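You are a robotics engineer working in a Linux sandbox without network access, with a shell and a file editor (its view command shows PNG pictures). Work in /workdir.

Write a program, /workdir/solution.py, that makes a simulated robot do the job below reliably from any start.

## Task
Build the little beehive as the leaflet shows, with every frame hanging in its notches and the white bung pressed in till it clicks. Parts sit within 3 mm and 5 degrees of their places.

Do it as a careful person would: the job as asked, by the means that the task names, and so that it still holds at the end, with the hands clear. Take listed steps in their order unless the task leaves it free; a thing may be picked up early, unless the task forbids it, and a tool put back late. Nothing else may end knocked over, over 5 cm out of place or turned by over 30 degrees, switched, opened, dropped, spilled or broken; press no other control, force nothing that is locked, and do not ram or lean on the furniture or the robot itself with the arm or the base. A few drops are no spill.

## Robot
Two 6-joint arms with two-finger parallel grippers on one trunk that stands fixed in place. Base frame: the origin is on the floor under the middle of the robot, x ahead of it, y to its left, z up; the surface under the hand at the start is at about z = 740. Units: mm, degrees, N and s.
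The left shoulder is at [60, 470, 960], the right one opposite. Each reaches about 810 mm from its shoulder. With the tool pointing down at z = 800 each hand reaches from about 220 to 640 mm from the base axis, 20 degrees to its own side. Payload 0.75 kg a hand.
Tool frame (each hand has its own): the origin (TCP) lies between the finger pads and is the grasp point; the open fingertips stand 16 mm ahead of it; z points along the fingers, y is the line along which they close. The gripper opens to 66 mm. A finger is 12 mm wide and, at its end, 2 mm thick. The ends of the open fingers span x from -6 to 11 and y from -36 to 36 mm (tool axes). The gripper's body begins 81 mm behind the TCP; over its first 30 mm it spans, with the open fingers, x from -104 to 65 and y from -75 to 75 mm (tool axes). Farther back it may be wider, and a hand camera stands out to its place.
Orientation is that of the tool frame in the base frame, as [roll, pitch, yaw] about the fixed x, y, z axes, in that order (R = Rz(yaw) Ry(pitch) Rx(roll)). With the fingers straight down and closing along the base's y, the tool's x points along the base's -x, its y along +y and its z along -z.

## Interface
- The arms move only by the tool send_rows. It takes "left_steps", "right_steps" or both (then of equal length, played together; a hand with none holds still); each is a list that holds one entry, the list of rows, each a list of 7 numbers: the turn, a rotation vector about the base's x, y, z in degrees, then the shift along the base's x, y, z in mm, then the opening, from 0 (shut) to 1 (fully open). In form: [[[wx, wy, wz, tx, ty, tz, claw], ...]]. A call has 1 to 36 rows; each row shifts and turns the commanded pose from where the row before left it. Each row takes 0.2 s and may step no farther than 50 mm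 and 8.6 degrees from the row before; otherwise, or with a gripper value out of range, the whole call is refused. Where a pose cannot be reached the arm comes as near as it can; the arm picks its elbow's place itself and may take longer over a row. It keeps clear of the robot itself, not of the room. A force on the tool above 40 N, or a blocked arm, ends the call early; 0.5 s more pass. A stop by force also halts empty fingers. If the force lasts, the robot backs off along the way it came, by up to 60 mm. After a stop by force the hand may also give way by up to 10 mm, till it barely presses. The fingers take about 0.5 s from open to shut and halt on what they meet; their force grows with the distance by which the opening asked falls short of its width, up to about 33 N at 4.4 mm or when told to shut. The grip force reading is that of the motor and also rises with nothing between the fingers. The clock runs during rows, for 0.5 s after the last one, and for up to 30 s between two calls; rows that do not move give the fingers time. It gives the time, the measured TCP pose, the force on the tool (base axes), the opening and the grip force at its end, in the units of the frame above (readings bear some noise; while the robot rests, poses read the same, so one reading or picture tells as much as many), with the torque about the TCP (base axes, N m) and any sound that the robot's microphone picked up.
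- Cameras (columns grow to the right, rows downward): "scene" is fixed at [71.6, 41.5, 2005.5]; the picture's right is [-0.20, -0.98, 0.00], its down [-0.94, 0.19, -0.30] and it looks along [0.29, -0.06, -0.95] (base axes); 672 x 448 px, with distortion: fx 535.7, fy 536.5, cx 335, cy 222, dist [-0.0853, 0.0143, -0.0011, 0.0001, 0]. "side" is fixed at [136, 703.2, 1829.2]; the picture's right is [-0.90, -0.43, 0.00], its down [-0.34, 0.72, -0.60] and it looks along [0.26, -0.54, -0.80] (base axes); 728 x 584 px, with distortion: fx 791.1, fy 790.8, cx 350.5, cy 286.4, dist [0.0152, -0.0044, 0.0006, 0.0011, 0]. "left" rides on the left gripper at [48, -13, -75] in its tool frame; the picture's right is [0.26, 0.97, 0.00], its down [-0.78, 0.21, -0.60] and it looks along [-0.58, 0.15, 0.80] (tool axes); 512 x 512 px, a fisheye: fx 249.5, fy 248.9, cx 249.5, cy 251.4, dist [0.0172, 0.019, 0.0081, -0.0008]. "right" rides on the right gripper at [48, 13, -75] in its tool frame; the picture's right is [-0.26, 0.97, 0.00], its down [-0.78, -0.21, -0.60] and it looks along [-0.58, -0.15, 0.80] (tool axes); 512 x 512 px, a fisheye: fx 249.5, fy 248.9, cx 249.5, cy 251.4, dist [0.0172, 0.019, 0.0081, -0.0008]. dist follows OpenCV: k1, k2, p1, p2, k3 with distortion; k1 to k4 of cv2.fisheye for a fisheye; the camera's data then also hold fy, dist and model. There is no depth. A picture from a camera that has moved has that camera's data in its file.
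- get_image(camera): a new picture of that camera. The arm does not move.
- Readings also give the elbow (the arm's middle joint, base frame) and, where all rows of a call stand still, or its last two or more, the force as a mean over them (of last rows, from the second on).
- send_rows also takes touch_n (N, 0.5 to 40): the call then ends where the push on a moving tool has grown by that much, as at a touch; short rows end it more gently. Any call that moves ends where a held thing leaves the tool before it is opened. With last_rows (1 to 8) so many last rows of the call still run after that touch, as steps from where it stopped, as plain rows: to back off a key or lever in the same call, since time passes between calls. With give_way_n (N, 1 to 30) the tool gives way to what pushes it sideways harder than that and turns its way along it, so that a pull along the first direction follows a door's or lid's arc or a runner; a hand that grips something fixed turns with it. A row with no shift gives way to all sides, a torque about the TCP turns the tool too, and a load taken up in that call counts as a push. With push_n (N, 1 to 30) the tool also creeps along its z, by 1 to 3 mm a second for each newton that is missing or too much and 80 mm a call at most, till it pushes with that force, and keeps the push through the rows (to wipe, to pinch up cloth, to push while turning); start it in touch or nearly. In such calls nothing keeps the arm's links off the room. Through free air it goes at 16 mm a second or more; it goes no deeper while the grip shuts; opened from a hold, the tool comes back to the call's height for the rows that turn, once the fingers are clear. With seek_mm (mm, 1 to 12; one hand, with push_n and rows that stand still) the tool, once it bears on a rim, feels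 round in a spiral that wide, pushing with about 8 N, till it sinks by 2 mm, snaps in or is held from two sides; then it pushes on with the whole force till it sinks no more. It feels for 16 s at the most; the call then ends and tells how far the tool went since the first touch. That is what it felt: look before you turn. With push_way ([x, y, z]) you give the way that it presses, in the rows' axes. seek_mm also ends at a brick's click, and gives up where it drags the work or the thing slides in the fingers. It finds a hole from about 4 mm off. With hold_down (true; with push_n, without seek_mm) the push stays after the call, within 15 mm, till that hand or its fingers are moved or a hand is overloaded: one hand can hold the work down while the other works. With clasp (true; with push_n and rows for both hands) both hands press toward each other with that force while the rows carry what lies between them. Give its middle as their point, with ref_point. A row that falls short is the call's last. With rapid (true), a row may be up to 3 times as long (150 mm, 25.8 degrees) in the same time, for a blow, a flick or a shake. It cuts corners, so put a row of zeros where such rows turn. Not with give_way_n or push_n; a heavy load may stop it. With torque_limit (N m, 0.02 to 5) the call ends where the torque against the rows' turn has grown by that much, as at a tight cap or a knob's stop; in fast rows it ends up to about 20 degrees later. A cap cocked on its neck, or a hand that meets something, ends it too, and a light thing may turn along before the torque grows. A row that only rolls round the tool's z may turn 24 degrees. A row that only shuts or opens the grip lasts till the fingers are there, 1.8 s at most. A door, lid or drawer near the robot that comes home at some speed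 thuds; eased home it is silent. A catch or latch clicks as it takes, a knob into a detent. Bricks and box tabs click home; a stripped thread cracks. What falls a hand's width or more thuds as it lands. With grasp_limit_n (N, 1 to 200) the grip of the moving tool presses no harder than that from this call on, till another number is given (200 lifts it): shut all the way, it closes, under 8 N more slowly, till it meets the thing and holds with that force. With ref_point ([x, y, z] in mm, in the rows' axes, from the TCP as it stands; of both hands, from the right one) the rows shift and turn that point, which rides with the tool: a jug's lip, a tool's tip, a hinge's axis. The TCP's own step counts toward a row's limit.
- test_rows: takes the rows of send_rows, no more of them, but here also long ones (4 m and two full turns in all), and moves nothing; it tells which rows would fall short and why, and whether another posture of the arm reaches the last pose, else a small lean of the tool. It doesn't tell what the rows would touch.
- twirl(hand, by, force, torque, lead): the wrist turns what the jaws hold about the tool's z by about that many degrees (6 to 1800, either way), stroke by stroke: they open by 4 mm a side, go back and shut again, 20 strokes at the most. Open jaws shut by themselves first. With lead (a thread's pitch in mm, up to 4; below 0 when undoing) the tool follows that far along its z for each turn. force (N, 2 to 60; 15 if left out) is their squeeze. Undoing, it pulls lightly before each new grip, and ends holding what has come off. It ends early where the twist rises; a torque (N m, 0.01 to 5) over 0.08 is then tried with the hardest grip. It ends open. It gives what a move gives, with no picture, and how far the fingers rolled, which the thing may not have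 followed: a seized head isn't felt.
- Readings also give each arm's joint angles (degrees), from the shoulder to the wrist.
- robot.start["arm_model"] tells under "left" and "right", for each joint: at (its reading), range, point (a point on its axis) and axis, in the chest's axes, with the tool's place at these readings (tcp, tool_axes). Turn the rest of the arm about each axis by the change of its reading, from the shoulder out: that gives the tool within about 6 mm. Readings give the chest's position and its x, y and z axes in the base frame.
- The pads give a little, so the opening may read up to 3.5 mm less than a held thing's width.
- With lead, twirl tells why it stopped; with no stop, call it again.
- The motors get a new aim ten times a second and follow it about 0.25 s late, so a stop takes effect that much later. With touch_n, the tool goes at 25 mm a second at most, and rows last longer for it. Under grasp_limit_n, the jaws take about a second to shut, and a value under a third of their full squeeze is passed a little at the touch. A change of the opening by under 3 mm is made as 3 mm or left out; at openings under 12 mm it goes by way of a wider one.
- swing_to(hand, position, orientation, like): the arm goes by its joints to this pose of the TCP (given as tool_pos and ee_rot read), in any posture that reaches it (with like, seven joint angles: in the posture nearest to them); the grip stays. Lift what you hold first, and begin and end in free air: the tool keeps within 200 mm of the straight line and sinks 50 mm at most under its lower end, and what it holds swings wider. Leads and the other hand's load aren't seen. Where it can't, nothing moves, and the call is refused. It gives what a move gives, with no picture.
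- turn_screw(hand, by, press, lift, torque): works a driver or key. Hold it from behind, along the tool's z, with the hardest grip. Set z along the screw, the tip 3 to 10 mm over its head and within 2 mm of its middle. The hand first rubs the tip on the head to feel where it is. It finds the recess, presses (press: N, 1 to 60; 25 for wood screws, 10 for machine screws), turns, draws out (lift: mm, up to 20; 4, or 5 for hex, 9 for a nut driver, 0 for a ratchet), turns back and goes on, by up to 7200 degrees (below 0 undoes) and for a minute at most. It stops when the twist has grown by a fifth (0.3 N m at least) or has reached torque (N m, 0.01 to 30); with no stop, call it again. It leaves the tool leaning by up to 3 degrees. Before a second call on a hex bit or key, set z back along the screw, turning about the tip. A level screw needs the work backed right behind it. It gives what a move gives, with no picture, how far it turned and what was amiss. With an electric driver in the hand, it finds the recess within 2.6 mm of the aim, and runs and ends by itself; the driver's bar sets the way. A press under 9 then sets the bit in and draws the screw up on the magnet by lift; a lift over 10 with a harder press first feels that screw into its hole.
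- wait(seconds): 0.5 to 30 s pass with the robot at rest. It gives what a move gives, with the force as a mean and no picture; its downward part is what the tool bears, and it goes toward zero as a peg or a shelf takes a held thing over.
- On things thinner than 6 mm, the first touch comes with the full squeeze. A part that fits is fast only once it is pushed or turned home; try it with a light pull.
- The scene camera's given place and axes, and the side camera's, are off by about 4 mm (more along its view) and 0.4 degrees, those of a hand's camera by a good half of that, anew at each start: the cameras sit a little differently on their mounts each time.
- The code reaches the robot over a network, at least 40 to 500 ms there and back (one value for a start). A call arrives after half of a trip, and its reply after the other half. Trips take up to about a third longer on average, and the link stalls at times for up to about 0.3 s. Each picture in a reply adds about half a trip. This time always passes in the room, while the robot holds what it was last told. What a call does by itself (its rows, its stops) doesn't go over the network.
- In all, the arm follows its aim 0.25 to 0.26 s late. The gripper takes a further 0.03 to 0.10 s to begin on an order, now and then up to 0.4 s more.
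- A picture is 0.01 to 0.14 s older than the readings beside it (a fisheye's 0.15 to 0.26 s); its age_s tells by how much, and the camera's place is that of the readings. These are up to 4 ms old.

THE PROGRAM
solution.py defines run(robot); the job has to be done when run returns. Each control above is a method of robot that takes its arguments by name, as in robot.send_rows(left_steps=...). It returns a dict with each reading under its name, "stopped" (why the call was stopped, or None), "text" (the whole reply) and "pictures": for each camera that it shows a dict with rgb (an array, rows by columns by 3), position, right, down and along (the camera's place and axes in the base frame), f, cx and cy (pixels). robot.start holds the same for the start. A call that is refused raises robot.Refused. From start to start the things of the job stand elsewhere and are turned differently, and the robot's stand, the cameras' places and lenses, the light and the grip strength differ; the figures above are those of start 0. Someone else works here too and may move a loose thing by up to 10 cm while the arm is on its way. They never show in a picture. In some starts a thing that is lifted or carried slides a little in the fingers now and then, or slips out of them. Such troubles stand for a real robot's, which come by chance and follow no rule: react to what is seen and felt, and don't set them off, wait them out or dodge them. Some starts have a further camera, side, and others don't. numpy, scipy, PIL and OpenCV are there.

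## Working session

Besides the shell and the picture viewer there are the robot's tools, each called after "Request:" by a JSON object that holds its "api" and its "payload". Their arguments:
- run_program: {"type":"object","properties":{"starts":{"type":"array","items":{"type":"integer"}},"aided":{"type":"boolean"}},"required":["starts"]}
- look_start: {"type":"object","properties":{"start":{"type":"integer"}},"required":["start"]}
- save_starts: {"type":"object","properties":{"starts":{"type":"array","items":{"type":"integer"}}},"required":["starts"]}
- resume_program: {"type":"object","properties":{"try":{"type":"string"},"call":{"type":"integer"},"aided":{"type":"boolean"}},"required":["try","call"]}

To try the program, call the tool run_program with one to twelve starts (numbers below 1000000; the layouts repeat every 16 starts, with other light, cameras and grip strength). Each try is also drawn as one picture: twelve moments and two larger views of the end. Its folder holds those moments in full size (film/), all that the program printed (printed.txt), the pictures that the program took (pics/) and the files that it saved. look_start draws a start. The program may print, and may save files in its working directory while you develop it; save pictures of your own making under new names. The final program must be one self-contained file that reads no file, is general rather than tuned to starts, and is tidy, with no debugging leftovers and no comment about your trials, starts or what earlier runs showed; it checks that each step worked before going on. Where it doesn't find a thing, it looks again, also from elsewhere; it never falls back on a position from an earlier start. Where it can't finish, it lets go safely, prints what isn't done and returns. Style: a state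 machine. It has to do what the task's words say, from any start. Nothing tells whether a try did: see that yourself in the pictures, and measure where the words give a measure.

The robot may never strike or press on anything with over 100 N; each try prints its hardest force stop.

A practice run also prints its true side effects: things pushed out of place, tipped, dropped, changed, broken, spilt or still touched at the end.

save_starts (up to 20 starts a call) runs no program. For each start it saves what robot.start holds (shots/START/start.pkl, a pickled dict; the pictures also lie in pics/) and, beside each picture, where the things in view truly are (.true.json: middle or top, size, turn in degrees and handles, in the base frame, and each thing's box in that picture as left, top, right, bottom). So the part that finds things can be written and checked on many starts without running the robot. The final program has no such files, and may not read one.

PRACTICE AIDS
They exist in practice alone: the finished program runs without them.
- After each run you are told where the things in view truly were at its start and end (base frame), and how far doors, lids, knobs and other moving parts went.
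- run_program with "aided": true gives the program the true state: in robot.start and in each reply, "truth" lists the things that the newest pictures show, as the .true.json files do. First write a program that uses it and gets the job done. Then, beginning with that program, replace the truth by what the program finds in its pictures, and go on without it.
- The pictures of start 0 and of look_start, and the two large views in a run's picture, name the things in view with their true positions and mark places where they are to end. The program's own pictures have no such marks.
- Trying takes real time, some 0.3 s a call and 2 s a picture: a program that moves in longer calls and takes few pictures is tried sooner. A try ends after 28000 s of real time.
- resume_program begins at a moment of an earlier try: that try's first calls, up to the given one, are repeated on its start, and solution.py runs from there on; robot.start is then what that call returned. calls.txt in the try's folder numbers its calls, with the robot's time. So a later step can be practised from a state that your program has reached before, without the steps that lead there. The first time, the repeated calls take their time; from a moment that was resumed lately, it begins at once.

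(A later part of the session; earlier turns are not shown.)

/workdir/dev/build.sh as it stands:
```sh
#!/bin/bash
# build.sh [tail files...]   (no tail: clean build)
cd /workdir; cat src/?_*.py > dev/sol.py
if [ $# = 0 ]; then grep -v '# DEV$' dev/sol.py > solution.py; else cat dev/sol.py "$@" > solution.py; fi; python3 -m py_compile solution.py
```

```bash
cd /workdir; cat src/j_hands.py; cat dev/tail.py dev/drop2.py dev/rs dev/ev
```

```text
# ---------------------------------------------------------------------------------------------------- handling

IN_HAND = np.array([0.8, 0.02, 0.8, 0.04, 1.6, 0.04])     # a held thing slides along the pads and swivels on them
RATTLE = (0.4, 0.4, 0, 0, 0, 0.2)
SLID = np.array([3, 3, 0, 0, 0, 3.5])


def play_of(part):
    """How far from its seat a part may settle when it is let go; what hangs, hangs plumb."""
    hangs = part.kind in ('frame', 'excluder')
    return np.array([1, 1.8 if hangs or part.kind == 'feeder' else 1, 2, 1, 0.25 if hangs else 1, 1])


def misfit(part, goal):
    """How far, at most, a part's corners lie beside and above where they would be at the goal."""
    rim = part.shape.corners * (1, 1, 0) * (part.kind != 'bung')
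    miss = apply(part.pose, rim) - apply(goal, rim)
    return norm(miss[:, :2], axis=1).max(), miss[:, 2].max()


class Hands(Bench):
    """Taking, sliding, steering and letting go of things."""

    def widest_gap(self, grip, T, gaps, obstacles):
        return max(gaps, key=lambda gap: min(grip.room(T, obstacles, gap), 3) + gap / 20)

    def reach_for(self, arm, body, grip, lean=0):
        """Puts the open fingers round a thing."""
        def goal(height):
            return arm.within_reach(grip.hover(body, height) @ body.pose @ turned(x=lean) @ grip.tool)

        tips = inverse(grip.tool) @ pose(apply(grip.tool, FINGERTIP))
        if body is self.hive or not self.other(arm).load and apart(self.other(arm).tool.pose, goal(0))[0] < 330:
            self.park(self.other(arm))
        self.post(arm, goal(HOVER))
        self.confirm(arm, body)
        if not lean:
            gap = self.widest_gap(grip, body.pose, (8, 12, 18, 24), self.obstacles())
            arm.opening = min(grip.width + min(gap, 14 if self.other(arm).load else gap), FULL_OPENING)
        arm.way_out = grip.hover(body, 1)[:3, 3]
        for height in (38, 0):
            arm.guide(tips, goal(height) @ tips)
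        self.confirm(arm, body, POOR_MATCH)
        if apart(arm.tool.pose @ tips, goal(0) @ tips)[0] > 1.2:
            arm.guide(tips, goal(0) @ tips)
        if apart(arm.tool.pose @ tips, goal(0) @ tips)[0] > (7 if body.root.kind == 'rack' else 4.5):
            raise Setback(f'the fingers did not get round the {body.kind}')

    def shut_on(self, arm, body, grip):
        arm.relax()
        arm.open_to(0)
        if not max(grip.width - 4.5, 0.5) < arm.width < grip.width + 3:
            self.doubtful.append(body.root)
            raise Setback(f'the fingers missed the {body.kind}')

    def grasp(self, arm, part, grip, lean=0):
        """Shuts a hand on a part, which squares itself between the pads and rides with the tool from then on."""
        self.failures[arm, grip] += 1
        self.reach_for(arm, part, grip, lean)
        self.shut_on(arm, part, grip)
        if part.parent is not self.hive and not part.fallen:
            part.home = part.parent, flat(part.local, part.local[2, 3])
        part.root.loosen(ON_TABLE)
        skew = inverse(arm.tool.pose @ PAD) @ part.pose @ turned(x=lean) @ grip.tool @ PAD
        squared = pose(skew[:3, 3] * (1, 0, 1), turn_of(skew) * (0, 1, 0))
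        part.put(arm.tool, PAD @ squared @ inverse(grip.tool @ PAD), (0.05,) * 6)
        part.loosen((0, 0.3, 0, 0.5, 0, 0.5), grip.tool @ PAD)
        arm.load, arm.grip, arm.way_out, arm.clicks = part, grip, UP, 0

    def let_go(self, arm):
        """Opens as far as there is room, and draws the fingers clear."""
        arm.relax()
        here = Grip(arm.tool.pose, arm.width + 1)
        arm.open_to(here.width + self.widest_gap(here, np.eye(4), (4, 7, 10, 16), self.obstacles()))
        arm.load = None
        arm.rise(45, arm.way_out)
        arm.way_out = UP

    def slide(self, body, grips, path):
        """Slides a thing over the table along as much of a path as one grip allows."""
        others, options = self.obstacles(body), []
        for arm, grip in itertools.product(self.arms, grips):
            costs = effort(arm.posture(path @ grip.tool))
            count = np.r_[costs, np.inf].argmax()
            if count > 1:
                options.append((grip.cost + costs[:count].max() + self.failures[arm, grip], count, arm, grip))
        best = np.inf, 0, None, None
        for cost, count, arm, grip in sorted(options, key=lambda option: option[0]):
            if cost < best[0] and min(grip.room(body.pose, self.obstacles(), 10),
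                                      grip.room(at(z=HOVER) @ body.pose, others, FULL_OPENING) - 5) > 0.8:
                count = next((i for i in range(count) if grip.room(path[i], others, 16) < 6), count)
                cost += (count < len(path)) * 3 * len(path) / max(count - 1, 1e-9)
                best = min(best, (cost, count, arm, grip), key=lambda option: option[0])
        _, count, arm, grip = best
        if count < 2:
            raise Setback(f'no hand can slide the {body.kind}')
        self.failures[arm, grip] += 1
        self.reach_for(arm, body, grip)
        if grip.shut:
            self.shut_on(arm, body, grip)
        else:
            arm.open_to(grip.width + 5)
        pivot, lag = at(*(grip.tool @ PAD)[:3, 3]), np.eye(4)
        doubt = Doubt(body, SLID, [turned(z=angle) for angle in (-7, 7, -14, 14)], pivot)
        stretches, urge = np.array_split(path[1:count], (count + 3) // 5), np.zeros(6)
        for stretch in stretches + [path[count - 1:count]] * 2:
            postures = arm.line(*(stretch @ lag @ grip.tool), spacing=12)
            body.hand_to(arm.tool)
            try:
                arm.follow(postures, urge)
            finally:
                body.put(None, flat(body.pose, TABLE_Z), 2 * ON_TABLE)
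                body.loosen(SLID, pivot)
            self.look([arm], doubt)
            skew = inverse(body.pose @ pivot) @ arm.tool.pose @ inverse(grip.tool) @ pivot
            twist, slip = yaw_of(skew), norm(skew[:2, 3])
            lag, urge = pivot @ turned(z=twist) @ inverse(pivot), 0.9 * (urge + postures[-1] - arm.joints.reading)
            distance, angle = apart(body.pose, path[count - 1])
            dev_slide(self, arm, body, grip, stretch[-1])  # DEV
            if distance < 6 and angle < 3:
                self.failures[arm, grip] -= 1
                break
            working_loose = abs(twist) > 20 or grip.shut and (slip > 10 or arm.width > grip.width + 3)
            if working_loose or norm(arm.force) > 28 or self.agreement(body) < GOOD_MATCH - 0.1:
                break
        self.let_go(arm)
        body.loosen(SLID, pivot)
        for part in self.group(body):
            part.loosen(RATTLE)
        arm.open_to(FULL_OPENING)
        self.look([arm], doubt)
        if not self.sees(body):
            self.doubtful.append(body)

    def post_watcher(self, arm, spot, tools, side, nearest):
        """Brings the free hand to where its camera sees a spot, clear of the working hand's poses, if it can."""
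        watcher = self.other(arm)
        try:
            self.post(watcher, self.view_of(watcher, spot, self.hive, tools, side, nearest, lowest=0))
            return [watcher, arm]
        except Setback:
            if not watcher.command_known:
                raise
            self.park(watcher)
            return [arm]

    def watch(self, eyes, part, slip=1, thorough=False):
        """Looks where a held part is now; if thorough, also far along its handle.
        False if the pictures should show it and don't."""
        pad, down = inverse(part.local) @ PAD, -part.parent.pose[2, :3] * (1, 0, 1)
        spread = IN_HAND * (1, 1, 1, 1, 0.15 if part.kind == 'bung' else 1, 1)      # the bung gives no leverage
        swivels = [turned(y=angle) for angle in sorted(range(-91, 92, 13), key=abs) if abs(angle) < 30 or part.fallen]
        doubt = Doubt(part, 4 * spread, [swivels[0], pose(8 * down), pose(16 * down), *swivels[1:]], pad)
        if thorough:
            length, along = np.ptp(part.shape.bounds, axis=0)[:2].max(), np.cross(down, (0, 1, 0))
            shifts = [pose(shift * along) for shift in (-12, 12, -24, 24, -36, 36) if abs(shift) < length / 4]
            doubt = doubt._replace(guesses=doubt.guesses + [A @ B for B in swivels for A in shifts], enough=SURE_MATCH)
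        part.loosen(slip * spread, pad)
        self.look(eyes, Doubt(self.hive, 4 * ON_TABLE), doubt)
        return part.match > POOR_MATCH or part.shown < 25

    def steer(self, eyes, goal, station):
        """Brings a held part to a pose (a function of the belief) by sight. False if it snags on the way."""
        arm = eyes[-1]
        part, grasp, high = arm.load, arm.load.local, 0
        for _ in range(4):
            arm.guide(part.local, goal(), station.free, insist=high > 2, within=0.6 * station.within)
            self.hive.loosen((0.3 if station.free else 0.6) * ON_TABLE)
            if not self.watch(eyes, part, 0.5 if station.free else 1):
                return False
            aside, high = misfit(part, goal())
            dev_steer(self, arm, goal())  # DEV
            if aside < station.within and high < 2 + min(station.spare, 5):
                return True
            if high > 3 and (misfit(part, arm.tool.pose @ grasp)[1] > 2.5 or arm.force[2] > 12):
                break
        return aside < station.within + 1 and high < 3 + station.spare

# ---- development aids
import pickle,time,os,traceback
LOG=open('log.txt','w');REC=[None]
np.set_printoptions(suppress=True,linewidth=200,precision=1,floatmode='fixed')
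def log(*a): print('%d t%.0f'%(REC[0].n,REC[0].t),*[round(float(x),2) if isinstance(x,(float,np.floating)) else x for x in a],file=LOG,flush=True)
TRUE={'hive floor':('floor',(-20,0,69)),'notched side wall':('side wall',(0,0,50)),'end wall':('end wall',(0,0,50)),'entrance wall':('entrance wall',(0,-4,50)),'wax frame':('frame',(0,0,-42.5)),'queen excluder':('excluder',(0,0,-49)),'candy feeder':('feeder',(0,0,42)),'entrance gate':('gate',(0,-10,26)),'crown board':('crown board',(0,0,11)),'hive roof':('roof',(0,0,28)),'feed hole bung':('bung',(0,0,10)),'small parts block':('block',(0,0,13)),'slotted board':('rack',(0,0,10)),'frame cradle':('cradle',(0,0,51))}
class Rec:
    def __init__(s,robot):
        s.robot=robot;s.start=robot.start;s.Refused=robot.Refused;s.n=0;s.t=0;s.truth=robot.start.get('truth');s.f=open('rec.pkl','wb');pickle.dump(('start',{},robot.start),s.f);REC[0]=s
    def __getattr__(s,name):
        def call(**kw):
            try: r=getattr(s.robot,name)(**kw)
            except s.Refused as e:
                log('REFUSED',name,e);pickle.dump((name,kw,str(e)),s.f);s.n+=1;raise
            s.n+=1;s.t=r.get('time',s.t);s.truth=r.get('truth',s.truth);pickle.dump((name,kw,r),s.f);s.f.flush()
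            odd={k:v for k,v in r.items() if v and not k.startswith(('left_','right_','chest','left joints','right joints')) and k not in ('time','text','truth','pictures','stops so far')}
            if odd and odd!=s.__dict__.get('odd'): log('   >>',odd)
            s.odd=odd or s.__dict__.get('odd')
            return r
        return call
def true_poses(kind):
    return [(at(*t['centre'],t['yaw'])@pose(-np.array(TRUE[t['name']][1])),t) for t in REC[0].truth or [] if TRUE.get(t['name'],[0])[0]==kind]
def dev_true(body):
    c=true_poses(body.kind);h=true_poses('floor')
    if not c or not h: return ''
    T,t=min(c,key=lambda v:norm((v[0]-body.pose)[:3,3]))
    if body.kind=='floor': return f"TRUE {t['centre']} {t['yaw']} tilt {t['tilt']}"
    m=TRUE[t['name']][1];return f"T-B {apply(inverse(h[0][0])@T,m)-apply(inverse(JOB[0].hive.pose)@body.pose,m)} tilt {t['tilt']}"
def tw(T): return np.r_[T[:3,3],turn_of(T)]
def dev_find(root,results):
    c=true_poses(root.kind) or [(T@inverse(L),t) for k,L in STANDS.get(root.kind,[])[-1:] for T,t in true_poses(k)]
    if c and results:
        d=tw(inverse(c[0][0])@max(results,key=lambda r:r[0])[1]@rest_pose(root));d[5]=0 if root.kind=='bung' else wrap(2*d[5])/2 if root.kind in('roof','feeder','crown board') else d[5]
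        if norm(d[:2])>28 or abs(d[5])>14:
            log('BADFIND',root.kind,[round(float(r[0]),2) for r in results],d)
    return results
def dev_match(bench,*pictures):
    log('  look',' '.join(f'{k}{v.match:.1f}' for p in pictures for k,v in bench.cameras.items() if v is p.camera).replace('0.','.'),' '.join(f'{b.kind[:3]}{b.match:.1f}'.replace('0.','.') for b in bench.besides() if b.shown))
class Pk(pickle.Pickler):
    def persistent_id(s,o):
        if isinstance(o,type) and o.__name__ in globals() and globals()[o.__name__] is o: return ('class',o.__name__)
        if isinstance(o,Shape): return ('shape',[k for k in MODELS if shape_of(k) is o][0])
        if isinstance(o,Seat) and o in LEAFLET: return ('seat',LEAFLET.index(o))
        if o is REC[0]: return ('robot',0)
def dev_snap(J,tag):
    f=f'{tag}{REC[0].n:04d}.pkl'
    if isinstance(REC[0],Rec) and not os.path.exists(f): Pk(open(f,'wb')).dump(J)
STOP=[14];NTR=[0]
JOB=[0]
def dev_state(J,state):
    JOB[0]=J;dev_snap(J,state.__name__)
    w=J.way
    log('==',state.__name__,J.part and J.part.kind,f'{w.arm.side} grip {w.grip.tool[:3,3]} tilt {np.degrees(np.arccos(-w.grip.tool[2,2])):.0f} lean {w.pick.lean} slide {w.slide} cost {w.cost:.1f}' if state.__name__=='take' else '')
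def dev_trouble(J,t):
    log('TROUBLE',t);NTR[0]+=1
    if NTR[0]>=STOP[0]: raise RuntimeError('enough')
def dev_plan(J,total,steps): log('plan %.0f'%total,stand_of(J.hive.pose),' '.join('%s->(%.0f,%.0f,%.0f)'%(s.seat.kind[:3],*r[-1]) for s,r in zip(steps,J.routes) if len(r)>1))
def dev_steer(J,arm,goal):
    p=arm.load
    if p: log('  steer z%.0f'%(goal[2,3]-TABLE_Z-J.way.place[2,3]%TABLE_Z),'miss',tw(inverse(goal)@p.pose),'hand',tw(inverse(PAD)@p.local@J.way.grip.tool@PAD)[[0,2,4]],'Fz',arm.force[2],dev_true(p))
    else: log('  press',(arm.tool.pose@PAD-goal@PAD)[:3,3],arm.force,dev_true(J.part))
def dev_slide(J,arm,body,grip,goal): log('  slide miss',tw(inverse(goal)@body.pose)[[0,1,5]],'grip',tw(inverse(body.pose@pose((grip.tool@PAD)[:3,3]))@arm.tool.pose@inverse(grip.tool)@pose((grip.tool@PAD)[:3,3])),'w',arm.width,'F',arm.force,'agree',J.agreement(body))
WEIGHS=[]
def dev_weigh(F,*a): WEIGHS.append(a)
def dev_trace(J,F,m):
    p=F.part;log('TRACE',p.kind,m,(p.pose@p.shape.centre)[:3,3],'z',p.pose[:3,2],'yaw %.0f tilt %.0f'%(yaw_of(p.pose),np.degrees(np.arccos(p.pose[2,2]))),[(t['centre'],t['yaw'],t['tilt']) for T,t in true_poses(p.kind) if t['tilt']>1 or p.kind!='frame'])
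def dev_check(J,p): log('CHECK',p.kind,tw(inverse(J.way.place)@p.local),dev_true(p))
class Up(pickle.Unpickler):
    def persistent_load(s,p): return {'class':lambda n:globals()[n],'shape':shape_of,'seat':LEAFLET.__getitem__,'robot':lambda _:REC[0]}[p[0]](p[1])
def resumed(robot):
    import glob
    R=Rec(robot);t=robot.start.get('time',0)
    if not t and 'scene' in robot.start.get('pictures',{}) and 'left' in robot.start['pictures']: return Job(R)
    key=lambda r:[np.round(p['position'],0).tolist() for p in r.get('pictures',{}).values()]
    f=open('/workdir/dev/resume.txt').read().split()[0]
    J=Up(open('/workdir/runs/'+f+'.pkl','rb')).load();R.n=int(f[-4:]);state=getattr(J,f.split('/')[1][:-4])
    log('RESUMED',f);exec(open('/workdir/dev/resume.txt').read().partition('\n')[2])
    orig=Job.survey
    def survey(s): Job.survey=orig;return state
    Job.survey=survey
    return J
def run(robot):
    try: resumed(robot).run()
    except Exception: log(traceback.format_exc())
    log('END cpu',time.process_time())

# ---- parts let go on the way, the job goes on
DROP_P={'side wall':.0,'end wall':.0,'entrance wall':.0,'gate':.5,'feeder':.5,'excluder':.5,'frame':.25,'crown board':.4,'bung':.6,'roof':.4}
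STOP[0]=60;G=[None];DONE=set()
def carry(J,_c=Job.carry):
    if G[0] is None: G[0]=np.random.default_rng(int(abs(J.cameras['scene'].local[0,3])*1e4))
    arm,part=J.way.arm,J.part
    if id(part) in DONE or getattr(part,'dropped',0) or G[0].random()>DROP_P[part.kind]: DONE.add(id(part));return _c(J)
    part.dropped=1
    def cut(rows):
        del arm.send;k=int(G[0].integers(4,max(min(len(rows)-3,17),5)))
        rows=[[*map(float,r),0. if n<k else min(arm.width+10,66)/66] for n,r in enumerate(rows)][:k+3]
        arm.note(arm.robot.send_rows(**{arm.side+'_steps':[rows]}));arm.note(arm.robot.send_rows(**{arm.side+'_steps':[[[0.]*7]*3]}));arm.swing(arm.joints.reading)
        log('DROP',part.kind,k);raise Setback('let go on purpose')
    def travel(a,goal):
        del J.travel;arm.send=cut
        try: J.travel(a,goal)
        finally: arm.__dict__.pop('send',None)
    def watch(*a):
        del J.watch;r=J.watch(*a);J.travel=travel;return r
    J.watch=watch
    try: return _c(J)
    finally: J.__dict__.pop('travel',None);J.__dict__.pop('watch',None)
Job.carry=carry
import builtins
def print(*a,**k):
    if k or str(a[0])!='Setback:': builtins.print(*a,**k)
#!/bin/bash
# rs run/tagNNNN [parts]
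cat > /workdir/dev/resume.txt <<F
$1
def choose(s,_c=Job.choose,_n=len(J.fitted)+${2:-1}): return _c(s) if len(s.fitted)<_n else None
Job.choose=choose
J.__dict__.setdefault('takes',0);J.__dict__.setdefault('last_seen',None)
F
#!/bin/bash
# ev run [from-pattern] : the events of a run
for r in /workdir/runs/$1*; do echo "## $(basename $r)"; grep -E "DROP|TRACE [a-z ]* 0\.|TROUBLE|pick_up|hold_out|set_aside|shove|CHECK|Trace|Error|hardest|== take" $r/log.txt | awk '/DROP|TROUBLE/{f=1} NR==1&&!/^[0-9][0-9]? /{f=1} f{print} /CHECK/{f=0}' | sed 's/the commanded pose is now the measured one//;s/  */ /g;s/\.0\b//g' | cut -c1-${2:-150}; done
```

```bash
cd /workdir/dev; export OMP_NUM_THREADS=1 OPENBLAS_NUM_THREADS=1; nproc; rm -rf bak/src_wip3; cp -r ../src bak/src_wip3; rm -f resume.txt; ./build.sh dev/tail.py; cat sim.py | head -80
```

```text
1
"""kinematic dry run of the whole job: sim.py layouts..."""
import sys,os,pickle,time,multiprocessing as mp,traceback
sys.path[:0]=['/workdir','/workdir/dev'];os.makedirs('/tmp/sim',exist_ok=True);os.chdir('/workdir/dev')
import fit0
os.chdir('/tmp/sim')
import solution as S
from solution import *
os.chdir('/workdir/dev')
KIND={'side':'side wall','end':'end wall','entrance':'entrance wall','crown':'crown board'}
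LEAF=[(741,-156,-8),(742,10,-4),(721,-3,4),(683,-54,9),(699,-123,-7),(718,-39,-1),(712,110,2),(804,-63,1),(732,-91,2),(749,89,9),(752,87,-6),(727,-57,16),(742,-120,12),(692,-24,1),(722,-50,1),(761,17,-2)]
def seg(a,b,n=8): return np.linspace(a,b,n)
class Fake:
    class Refused(Exception): pass
    def __init__(s,n): s.start=pickle.load(open(f'../shots/{n%32}/start.pkl','rb'));s.r={k:v for k,v in s.start.items() if k!='pictures'};s.r['stopped']=None;s.r['text']='';s.C={};s.q={};s.n=0;s.t=0;s.truth=None;s.hits={}
    def out(s,h):
        T=pose(SHOULDER[h])@links(s.q[h])[-1];s.r[h+'_tool_pos']=T[:3,3];s.r[h+'_ee_rot']=Rotation.from_matrix(T[:3,:3]).as_euler('xyz',degrees=True);s.n+=1;return dict(s.r)
    def swing_to(s,hand,position,orientation,like):
        s.C[hand]=pose(position,Rotation.from_euler('xyz',orientation,degrees=True).as_rotvec(degrees=True));s.q[hand]=joints_for(inverse(pose(SHOULDER[hand]))@s.C[hand]);return s.out(hand)
    def send_rows(s,**kw):
        h='left' if 'left_steps' in kw else 'right';J=s.J;arm=[a for a in J.arms if a.side==h][0];rows=kw[h+'_steps'][0]
        B=J.besides(arm.tool);o=J.other(arm);OL=[pose(SHOULDER[o.side])@L for L in links(s.q[o.side])]
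        for row in rows:
            p=s.C[h][:3,3]+row[3:6];s.C[h]=pose(turn=row[:3])@s.C[h];s.C[h][:3,3]=p;s.t+=.2
            od=joints_for(inverse(pose(SHOULDER[h]))@s.C[h]);dn,up=arm.leads(s.q[h])-arm.learnt-arm.drift;s.q[h]=np.clip(s.q[h],od-up,od-dn)
            L=[pose(SHOULDER[h])@L for L in links(s.q[h])];P=apply(L[-1],hand_skin(round(max(arm.opening,arm.width))))
            hit=lambda k,c:s.hits.__setitem__(k,min(s.hits.get(k,99),round(c)))
            if clearance(P,placed(B),0)<-1:
                for b in B:
                    c=clearance(P,placed([b]),0)
                    if c<-1: hit(f'{s.state}:{J.part and J.part.kind}:hand-{b.kind}',c)
            d=norm(np.vstack([seg(L[2][:3,3],L[3][:3,3]),seg(L[3][:3,3],L[5][:3,3])[:5]])[:,None]-np.vstack([seg(OL[2][:3,3],OL[3][:3,3]),seg(OL[3][:3,3],OL[5][:3,3])[:5]]),axis=2).min()
            if d<130: hit(f'{s.state}:arms',d-130)
            c=clearance(P,[(shape_of('hand'),OL[-1])],15)
            if c<15: hit(f'{s.state}:{J.part and J.part.kind}:hands',c)
        w=rows[-1][6]*66;s.r[h+'_gripper_width']=w if w>0 else s.held;s.t+=.7
        s.r['heard']='snap' if s.state=='insert' else ''
        return s.out(h)
class Dry(Job):
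    def picture(s,name):
        s.robot.pics+=1
        if s.resume==s.survey: return Picture(s.robot.start['pictures'][name],s.cameras[name])
    def match(s,p):
        for b in s.bodies: b.shown,b.match=100,.9
    def look(s,eyes,*a): s.robot.pics+=len(eyes);s.match(0);eyes[0].calibrated=True
    def find(s,p,roots,within=0): s.match(0);return roots
    def shut_on(s,arm,body,grip): s.robot.held=grip.width-.5;Job.shut_on(s,arm,body,grip)
    def press(s): s.robot.held=0;return Job.press(s)
def job(n):
    t0=time.process_time();R=Fake(n);R.pics=0;S.REC[0]=R;S.LOG=open(f'/tmp/sim/{n}.txt','w');S.NTR[0]=0;J=R.J=Dry(R);out=[]
    for a in J.arms: a.camera.checked=True
    W=[(KIND.get(k,k),T) for k,T in fit0.world(fit0.truth(n%32))]
    for b in J.bodies:
        b.found=True
        if b.kind=='leaflet': b.local=at(*LEAF[n%16][:2],0,LEAF[n%16][2])@rest_pose(b)
        elif not b.parent: b.local=[T for k,T in W if k==b.kind][0]
    rng=np.random.default_rng(n)
    if n>=32:
        for i in range(1000):
            b=J.body(rng.choice(MOVE));T=at(*rng.uniform(-100,100,2)*.8)@b.pose@at(yaw=rng.uniform(-25,25));known=cv2.convexHull(np.vstack([outline(*t) for t in placed(J.besides())]))[:,0]
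            if norm((T-b.pose)[:2,3])>50 and TableMap(placed(J.besides(b)),known).room(np.array([[*apply(T,b.shape.bounds.mean(0))[:2],yaw_of(T)]]),np.ptp(b.shape.bounds,axis=0)[:2]/2)[0]>12: out.append(f'[{b.kind} {(T-b.pose)[:2,3]}]');b.local=T;break
    def st(J,state):
        R.state=k=state.__name__;dev_state(J,state)
        if k=='take': out.append('%s%s%.0f%s%s'%(J.part.kind[:3],J.way.arm.side[0].upper(),np.degrees(np.arccos(-J.way.grip.tool[2,2])),'/%d'%J.way.pick.lean if J.way.pick.lean else '','v%d'%J.way.slide if J.way.slide else ''))
        if k in('set_aside','draw_near'): out.append(k.upper())
        if k=='slide_hive': out.append('(%.0f,%.0f,%.0f)'%tuple(J.routes[0][-1]-J.routes[0][0]))
    def tr(J,t): out.append(f'<{R.state}: {t}>');dev_trouble(J,t)
    S.dev_match=lambda *a:0;S.dev_state=st;S.dev_trouble=tr;S.print=lambda *a,**k:print(*a,**k) if k else 0
    try: J.run()
    except RuntimeError: pass
    except Exception: out.append(traceback.format_exc()[-350:])
    return f"{n}: {len(J.fitted)} done t{R.t:.0f} cpu{time.process_time()-t0:.0f} "+' '.join(o for o in out if os.environ.get('V') or o[0] in '<[SD')+(f'\n     HITS {R.hits}' if R.hits else '')
MOVE=os.environ.get('MOVE','floor,feeder,bung,crown board,roof').split(',')
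if __name__=='__main__':
    for r in mp.Pool(2).imap(job,[int(a) for a in sys.argv[1:]]): print(r,flush=True)
```

```bash
cd /workdir/dev; export OMP_NUM_THREADS=1 OPENBLAS_NUM_THREADS=1; time python3 sim.py 0 1 2 3 4 5 6 7 8 9 10 11 12 13 14 15 2>&1 | cut -c1-400
```

```text
0: 14 done t948 cpu59 SET_ASIDE
     HITS {'press:bung:hand-bung': -7}
1: 14 done t838 cpu47 DRAW_NEAR
     HITS {'press:bung:hand-bung': -6}
2: 14 done t992 cpu73 SET_ASIDE DRAW_NEAR
     HITS {'press:bung:hand-bung': -7}
3: 14 done t774 cpu39 
     HITS {'press:bung:hand-bung': -6}
4: 14 done t833 cpu44 
     HITS {'press:bung:hand-bung': -6}
5: 14 done t869 cpu43 
     HITS {'press:bung:hand-bung': -7}
6: 14 done t846 cpu42 
     HITS {'press:bung:hand-bung': -6}
7: 14 done t1010 cpu57 SET_ASIDE DRAW_NEAR
     HITS {'press:bung:hand-bung': -7}
8: 14 done t857 cpu44 
     HITS {'press:bung:hand-bung': -7}
9: 14 done t883 cpu39 DRAW_NEAR
     HITS {'press:bung:hand-bung': -6}
10: 14 done t811 cpu37 
     HITS {'press:bung:hand-bung': -6}
11: 14 done t874 cpu45 
     HITS {'press:bung:hand-bung': -6}
12: 14 done t925 cpu179 SET_ASIDE
     HITS {'press:bung:hand-bung': -7}
13: 14 done t834 cpu40 DRAW_NEAR
     HITS {'press:bung:hand-bung': -7}
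14: 14 done t924 cpu48 SET_ASIDE
     HITS {'press:bung:hand-bung': -6}
15: 14 done t926 cpu73 
     HITS {'press:bung:hand-bung': -7}
real	7m52.745s
user	15m8.547s
sys	0m0.389s
```

```bash
cd /workdir; cat src/i_bench.py
```

```text
# ---------------------------------------------------------------------------------------------------- the workbench

# Things that stand on the table, the plainest to see first, with the parts that they hold at the outset.
STANDS = {
    'leaflet': [], 'roof': [],
    'rack': [('side wall', at(0, 0, 8)), ('side wall', at(0, 52, 8)), ('end wall', at(68, -52, 8)),
             ('entrance wall', at(-68, -52, 8))],
    'cradle': [('frame', at(x, 0, 110.3)) for x in (44, 0, -44, -88)] + [('excluder', at(88, 0, 110.3))],
    'crown board': [], 'feeder': [], 'floor': [], 'block': [('gate', at(-27.5, 0, 4))], 'bung': [],
}
ON_TABLE = np.array([1, 1, 0.03, 0.02, 0.02, 0.7])
IN_STAND = np.array([0.7, 0.7, 0.3, 1.0, 0.5, 0.4])
ABOVE_ALL = POST_TOP + 14      # a hand at this height clears things even where it doesn't know of them
ARM_DRIFT = np.array([0.3, 0.3, 0.4, 0.7, 0.7, 0.7])

# A frame may have moved by about this spread, round and along these axes, from where it was or from some guesses;
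# they are tried till the pictures agree well enough.
Doubt = collections.namedtuple('Doubt', 'frame spread guesses axes enough', defaults=((), np.eye(4), GOOD_MATCH))

# How far from where it was, and how much turned, a thing is searched for, and what a find must be worth.
Search = collections.namedtuple('Search', 'distance turn least')
ANYWHERE, ROUND_ABOUT, SHIFTED = Search(np.inf, 180, 1.8), Search(150, 180, 1.8), Search(140, 60, 2.6)


def rest_pose(body):
    return at(z=TABLE_Z + 2) @ turned(y=-60) if body.kind == 'leaflet' else at(z=TABLE_Z, yaw=yaw_of(body.pose))


class Bench:
    """The robot, what it believes about the table, and its ways of looking and of getting about."""

    def __init__(self, robot):
        self.robot, self.belief, self.rng = robot, Belief(), np.random.default_rng(0)
        trunk = Frame(self.belief, None, np.eye(4), (11, 7, 1, 0.01, 0.01, 0.3))
        self.arms = [Arm(robot, trunk, side) for side in SHOULDER]
        self.fixed_cameras = [name for name in ('scene', 'side') if name in robot.start['pictures']]
        self.cameras = {arm.side: arm.camera for arm in self.arms}
        for name in self.fixed_cameras:
            given = Picture.given_pose(robot.start['pictures'][name])
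            self.cameras[name] = Camera(self.belief, None, given, (4, 4, 7, 0.35, 0.35, 0.35))
        self.bodies = []
        for kind, parts in STANDS.items():
            stand = Body(self.belief, kind)
            self.bodies += [stand] + [Body(self.belief, part, stand, T, IN_STAND) for part, T in parts]
        self.hive = self.body('floor')
        self.table = table_outline(Picture(robot.start['pictures']['scene'], self.cameras['scene']))
        self.doubtful, self.hole_votes = [], 0

    def body(self, kind):
        return next(body for body in self.bodies if body.kind == kind)

    def other(self, arm):
        return self.arms[arm is self.arms[0]]

    def nearest_arm(self, spot):
        return min(self.arms, key=lambda arm: norm(arm.shoulder.pose[:3, 3] - spot))

    def roots(self):
        return [body for body in self.bodies if body.parent is None]

    def group(self, root):
        return [body for body in self.bodies if body.rides_on(root)]

    def besides(self, *roots):
        return [body for body in self.bodies if body.found and not any(map(body.rides_on, roots))]

    def obstacles(self, *roots):
        return placed(self.besides(*roots)) + [(shape_of(kind), np.eye(4)) for kind in ('table', 'trunk')]

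    # ------------------------------------------------------------------------------------------------ looking

    def picture(self, name):
        shot = self.robot.get_image(camera=name)['pictures'][name]
        for arm in self.arms:
            if arm.side == name:
                arm.read(Picture.given_pose(shot) @ inverse(CAMERA_MOUNT[name]))
        dev_snap(self, 'm')  # DEV
        return self.mask_hands(Picture(shot, self.cameras[name]))

    def mask_hands(self, picture):
        for arm in self.arms:
            if arm.camera is picture.camera:
                picture.reveal_beside(apply(inverse(arm.camera.pose), self.other(arm).spine()), 90)
                for side, cuts in itertools.product((-1, 1), zip(FINGER_CUTS[1:], FINGER_CUTS[2:])):
                    corners = [(x, side * (arm.width / 2 + y), z)
                               for z, *spans in cuts for x in spans[:2] for y in spans[2:]]
                    picture.hide(apply(inverse(arm.camera.local), corners))
        return picture

    def match(self, *pictures):
        """Matches pictures one after the other; each body keeps its tally over all of them."""
        bodies, tallies = self.besides(), []
        standing = self.besides(self.body('leaflet'), *(arm.tool for arm in self.arms))
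        for picture in pictures:
            Sighting(picture, bodies).match_bodies(self.rng)
            self.orient_crown(picture)
            picture.camera.shown, picture.camera.match = shown(standing), agreement(standing)
            tallies.append([(body.shown, body.match) for body in bodies])
        for body, (counts, matches) in zip(bodies, np.transpose(tallies, (1, 2, 0))):
            body.shown, body.match = counts.sum(), counts @ matches / max(counts.sum(), 1)

    def orient_crown(self, picture):
        """The crown board's ends look alike but for the hole, so each picture votes on where that is."""
        crown, eye = self.body('crown board'), inverse(picture.camera.pose)
        if crown.parent or crown.match < GOOD_MATCH:
            return
        patch = np.array(list(itertools.product(np.arange(-14, 15, 2) + HOLE_X, range(-14, 15, 2), [5.8])))
        points = apply(eye @ crown.pose, np.vstack([patch, patch * (-1, 1, 1)]))
        depths = cast(unit(points), placed(self.besides(crown), eye))[0]
        if picture.shows(points).all() and (depths > norm(points, axis=1)).all():
            pixels = np.float32(picture.project(points).reshape(2, -1, 2))
            logs = cv2.remap(picture.logs, pixels, None, cv2.INTER_LINEAR)
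            with_hole, without = norm(tones(logs).std(1) * (1, 3, 3), axis=1)
            self.hole_votes += np.log(with_hole / without) * picture.focal[0] / norm(points[0])
            if self.hole_votes < 0:
                crown.put(None, crown.local @ turned(z=180), 4 * ON_TABLE)
            self.hole_votes = 0.8 * abs(self.hole_votes)

    def look(self, eyes, *doubts):
        """Matches new pictures of some hands' cameras. Where they don't agree, the doubts are tried one by one."""
        pictures = [self.picture(arm.side) for arm in eyes]
        for arm, picture in zip(eyes, pictures):
            if not arm.camera.checked and arm.width > FULL_OPENING - 0.5:
                arm.camera.checked = Sighting(picture, [arm.tool]).match_fingers(self.rng)
        before = self.belief.save()
        self.match(*pictures)
        tests = [(doubt, self.group(doubt.frame)) for doubt in doubts]
        drifts = [(Doubt(arm.joints, ARM_DRIFT, [np.eye(4)] * 3), [arm.camera])
                  for arm in eyes if arm.camera.match < GOOD_MATCH]
        for doubt, judged in sorted(drifts + tests, key=lambda test: test[0].frame.parent is not None):
            before = self.rematch(pictures, before, doubt, judged)
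        for arm in eyes:
            arm.calibrated |= arm.camera.match > GOOD_MATCH and arm.camera.shown > 150
            if not arm.calibrated:
                self.belief.restore(before)
        dev_match(self, *pictures)  # DEV
        return pictures[-1]

    def rematch(self, pictures, before, doubt, judged):
        """Matches pictures anew from each guess till the judged things agree. Gives the belief that led to the best."""
        best = agreement(judged), before, self.belief.save()
        for number, guess in enumerate([np.eye(4), *doubt.guesses]):
            if best[0] > doubt.enough + 0.15 * (number == 0) or shown(judged) < 20:
                break
            self.belief.restore(before)
            doubt.frame.local = doubt.frame.local @ doubt.axes @ guess @ inverse(doubt.axes)
            doubt.frame.loosen(doubt.spread, doubt.axes)
            start = self.belief.save()
            self.match(*(pictures if number % 2 else pictures[::-1]))
            luck = (1 + 2 * bool(number)) / max(shown(judged), 1)
            if agreement(judged) - luck > max(best[0] + 0.06, GOOD_MATCH - 0.05):
                best = agreement(judged), start, self.belief.save()
            self.belief.restore(best[2])
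        return best[1]

    def agreement(self, root):
        return agreement(self.group(root))

    def sees(self, root):
        return any(agreement(bodies) > GOOD_MATCH + 2 / max(shown(bodies), 1) for bodies in ([root], self.group(root)))

    def find(self, picture, roots, search=ANYWHERE):
        """Searches a picture for things that stand on the table, and gives those that it found."""
        finder, found = Finder(picture, self.table, self.rng), []
        finder.leave_out(self.besides(*roots))
        for root in roots:
            rest, group, saved, trials = rest_pose(root), self.group(root), self.belief.save(), []
            turn = 30 if root.kind == 'leaflet' else search.turn        # a leaflet faces its reader
            results = finder.find(placed(group, rest @ inverse(root.pose)), root.pose[:2, 3], search.distance, turn)
            results = dev_find(root, results)  # DEV
            for score, shift in results:
                root.put(None, shift @ rest, 4 * ON_TABLE)
                root.loosen(np.r_[np.ptp(root.shape.bounds, axis=0)[:2] / 25, 0, 0, 0, 0])
                Sighting(picture, group).match_bodies(self.rng)
                trials.append((score + 3 * self.agreement(root), root.local))
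                self.belief.restore(saved)
            worth, place = max(trials, key=lambda trial: trial[0], default=(0, None))
            if worth > search.least:
                root.put(None, place, 4 * ON_TABLE)
                finder.leave_out(group)
                found.append(root)
                for body in group:
                    body.found, root.fallen = True, False
        self.match(picture)
        dev_match(self, picture)  # DEV
        return found

    def locate(self, root):
        """Looks for a thing from ever more places, till a hand's camera has confirmed it."""
        def confirmed(side=(0, 0)):
            picture = self.inspect(self.nearest_arm(root.pose[:3, 3]), root, side)
            return self.sees(root) or self.find(picture, [root], ROUND_ABOUT) and self.sees(root)

        last = root.pose
        if self.trace(root) if root.fallen else root.found and confirmed():
            return
        for name in self.fixed_cameras:
            self.park_both()
            if self.find(self.picture(name), [root]) and (confirmed(unit(self.rng.normal(size=2))) or confirmed()):
                return
        for y, x in itertools.product((0, 250, -250, -500), (380, 600)):
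            arm = self.nearest_arm((x, y, TABLE_Z))
            self.post(arm, self.view_of(arm, np.array([x, y, TABLE_Z + 100]), root))
            if self.find(self.look([arm]), [root]) and confirmed():
                return
        is_part = any(seat.kind == root.kind for seat in LEAFLET)
        root.local, root.fallen, root.found = last, is_part, root.found and not is_part
        raise Lost(f'the {root.kind} is nowhere to be seen')

    def trace(self, part):
        """Searches round where a fallen part was, with one more view each time, till it is clear how it lies."""
        part.found, finder = False, FallFinder(part, self.besides(part), self.rng)
        self.park_both()
        for picture in map(self.picture, self.fixed_cameras):
            self.match(picture)
            finder.clues.append(Clues(picture, finder.others, self.table))
        part.local = finder.by_colour()[0]
        for number, bearing in enumerate((90, -90, 0, 45, -45, 120, -120)):
            spot = (part.pose @ part.shape.centre)[:3, 3]
            side = apply(turned(z=bearing), unit(self.nearest_arm(spot).shoulder.pose[:3, 3] - spot))
            arm = self.nearest_arm(spot + 150 * side)
            self.post(arm, self.view_of(arm, spot, part, side=2 * side[:2], nearest=150 + int(part.shape.size / 4)))
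            for body in self.besides(self.hive):
                knocked = clearance(spot[None], placed([body]), 100) < 100
                body.loosen(3 * knocked * (IN_STAND if body.parent else ON_TABLE))
            finder.clues.append(Clues(self.look([arm]), finder.others, self.table))
            match = finder.settle() if number else 0
            dev_trace(self, finder, match)  # DEV
            if number > 1 and match > 0.78 - 0.045 * number:
                part.found = True
                self.note_rest(part)
                break
        return part.found

    def note_rest(self, part):
        """A fallen part may stand on the table like any other, or rest on the hive and ride with it."""
        if max(apart(part.pose, flat(part.pose, TABLE_Z))) < 2.5:
            part.put(None, flat(part.pose, TABLE_Z), ON_TABLE)
            part.fallen = False
        elif margin_in(outline(self.hive.shape, self.hive.pose), apply(part.pose, part.shape.edge)[:, :2], 2).any():
            part.hand_to(self.hive)

    def confirm(self, arm, body, least=GOOD_MATCH - 0.05):
        """Makes sure, from where the hand is, that a thing is still in its place."""
        saved, before, root = self.belief.save(), body.pose, body.root
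        doubts = [Doubt(root, 5 * ON_TABLE)]
        root.loosen(2 * ON_TABLE)
        if body is not root:
            body.loosen(0.5 * IN_STAND)
            doubts.append(Doubt(body, 4 * IN_STAND, [turned(x=-7.5), turned(x=7.5), at(-12), at(12)]))
        self.look([arm], *doubts)
        if max(self.agreement(root), body.match) < least or root.shown > 50 and root.match < least - 0.1:
            self.belief.restore(saved)
            self.doubtful.append(root)
            raise Setback(f'the {body.kind} is not where it was')
        distance, angle = apart(before, body.pose)
        if distance > 12 or angle > 6 and body.kind != 'bung':
            raise Setback(f'the {body.kind} has moved')

    def view_of(self, arm, spot, root, keep_from=(), side=(0, 0), nearest=150, lowest=ABOVE_ALL):
        """A tool pose from which the arm's camera sees a spot on a thing, if it can from a side (a level direction)."""
        toward = spot[:2] - arm.shoulder.pose[:2, 3]
        bearing = np.degrees(np.arctan2(toward[1], toward[0]))
        views = []
        for swing, tilt, distance in itertools.product(range(-75, 76, 15), (15, 30, 42, 54), range(nearest, 450, 30)):
            T = at(yaw=bearing + swing) @ turned(y=180 - tilt)
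            T[:3, 3] = spot - apply(T, CAMERA_MOUNT[arm.side][:3, 3] + distance * unit(np.array([-0.2, 0, 1])))
            askew = unit(T[:2, 2]) @ side
            views.append((distance / 100 + abs(tilt - 45) / 40 + askew + 0.5 * effort(arm.posture(T)), T))
        hands = [(shape_of('hand'), T) for T in (self.other(arm).tool.pose, *keep_from)]
        things, screens = self.obstacles(arm.tool), placed(self.besides(root, *(each.tool for each in self.arms)))
        sights, best = spot + np.array(list(itertools.product((-30, 0, 30), (-30, 0, 30), [0]))), (np.inf, None)
        for cost, T in sorted(views, key=lambda view: view[0]):
            if cost >= best[0]:
                break
            points, eye = apply(T, hand_skin(FULL_OPENING)), apply(T, CAMERA_MOUNT[arm.side][:3, 3])
            if points[:, 2].min() < TABLE_Z + lowest:
                continue
            depth = cast(unit(sights - eye), [(shape, pose(-eye) @ S) for shape, S in screens])[0]
            cost += 4 * np.mean(depth < norm(sights - eye, axis=1))
            if (cost < best[0] and clearance(points, things, 40) >= 40 and clearance(points, hands, 55) >= 55
                    and (not self.other(arm).load or self.route(arm, T) is not None)):
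                best = cost, T
        if best[1] is None:
            raise Setback(f'the {arm.side} hand finds no place to look from')
        return best[1]

    # ------------------------------------------------------------------------------------------------ getting about

    def route(self, arm, goal, margin=22):
        """Postures that lift the hand and its load, cross over everything and come down on the goal; else None."""
        start, points = arm.tool.pose, hand_skin(round(max(arm.opening, arm.width)))
        if arm.load:
            points = np.vstack([points, apply(arm.load.local, skin(arm.load.kind, 20))])
        other = self.other(arm).tool
        things = placed(self.besides(arm.tool, other))
        hand = [(shape_of('hand'), other.pose)] + placed(self.group(other))
        berth = clearance(apply(start, points), hand, margin + 18) - 5
        inward = unit((arm.shoulder.pose - start)[:2, 3])
        for retreat, height in itertools.product((0, 90), (ABOVE_ALL, 165, 205, 250, 135, 30)):
            A, B = (arm.within_reach(at(z=max(0, TABLE_Z + height - apply(T, points)[:, 2].min())) @ T)
                    for T in (start, goal))
            back = at(*retreat * inward) @ A
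            for crossing in arm.crossings(back, B):
                up, down = arm.line(A, spacing=35), arm.line(goal, start=B, spacing=30)
                path = np.vstack([up, arm.line(back, start=A, spacing=35)[:-1], crossing[1:], down])
                path[:, 4] = np.minimum(path[:, 4], max(122, arm.joints.reading[4], path[-1, 4]))     # the load may tip
                if strain(path).max() < max(1.15, strain(path[0]) + 0.1) and abs(np.diff(path, axis=0)).max() < 25:
                    swept = np.array([apply(arm.pose_at(q), points) for q in path])
                    if (all(clearance(moment, things, margin) >= margin for moment in swept[len(up) - 1:-len(down)])
                            and all(clearance(moment, hand, berth) >= berth for moment in swept)):
                        return path
        return None

    def go(self, arm, goal, margins=(22, 10)):
        """Takes the roomiest route to a goal. False if none is free."""
        for margin in margins:
            path = self.route(arm, goal, margin)
            if path is not None:
                arm.follow(path)
                return True
        return False

    def travel(self, arm, goal):
        """Goes to a goal, and parks the other hand first if that is in the way."""
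        if not self.go(arm, goal, [22]):
            if not self.other(arm).load:
                self.park(self.other(arm))
            if not self.go(arm, goal):
                raise Setback(f'the {arm.side} hand finds no free way')

    def is_parked(self, arm):
        return abs(arm.joints.reading - arm.parked).max() < 6

    def park(self, arm):
        """Parks a hand, and the other one first if that is empty and in the way."""
        def parks(each):
            return self.is_parked(each) or self.go(each, each.pose_at(each.parked))

        if not (parks(arm) or not self.other(arm).load and parks(self.other(arm)) and parks(arm)):
            raise Setback(f'the {arm.side} hand finds no free way out')

    def park_both(self):
        for arm in self.arms:
            self.park(arm)

    def post(self, arm, goal):
        arm.opening = FULL_OPENING
        self.travel(arm, goal)

    def inspect(self, arm, body, side=(0, 0), doubts=()):
        corners = np.vstack([apply(part.pose, part.shape.corners) for part in self.group(body)])
        self.post(arm, self.view_of(arm, (corners.min(0) + corners.max(0)) / 2, body.root, side=side))
        return self.look([arm], *doubts)
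```

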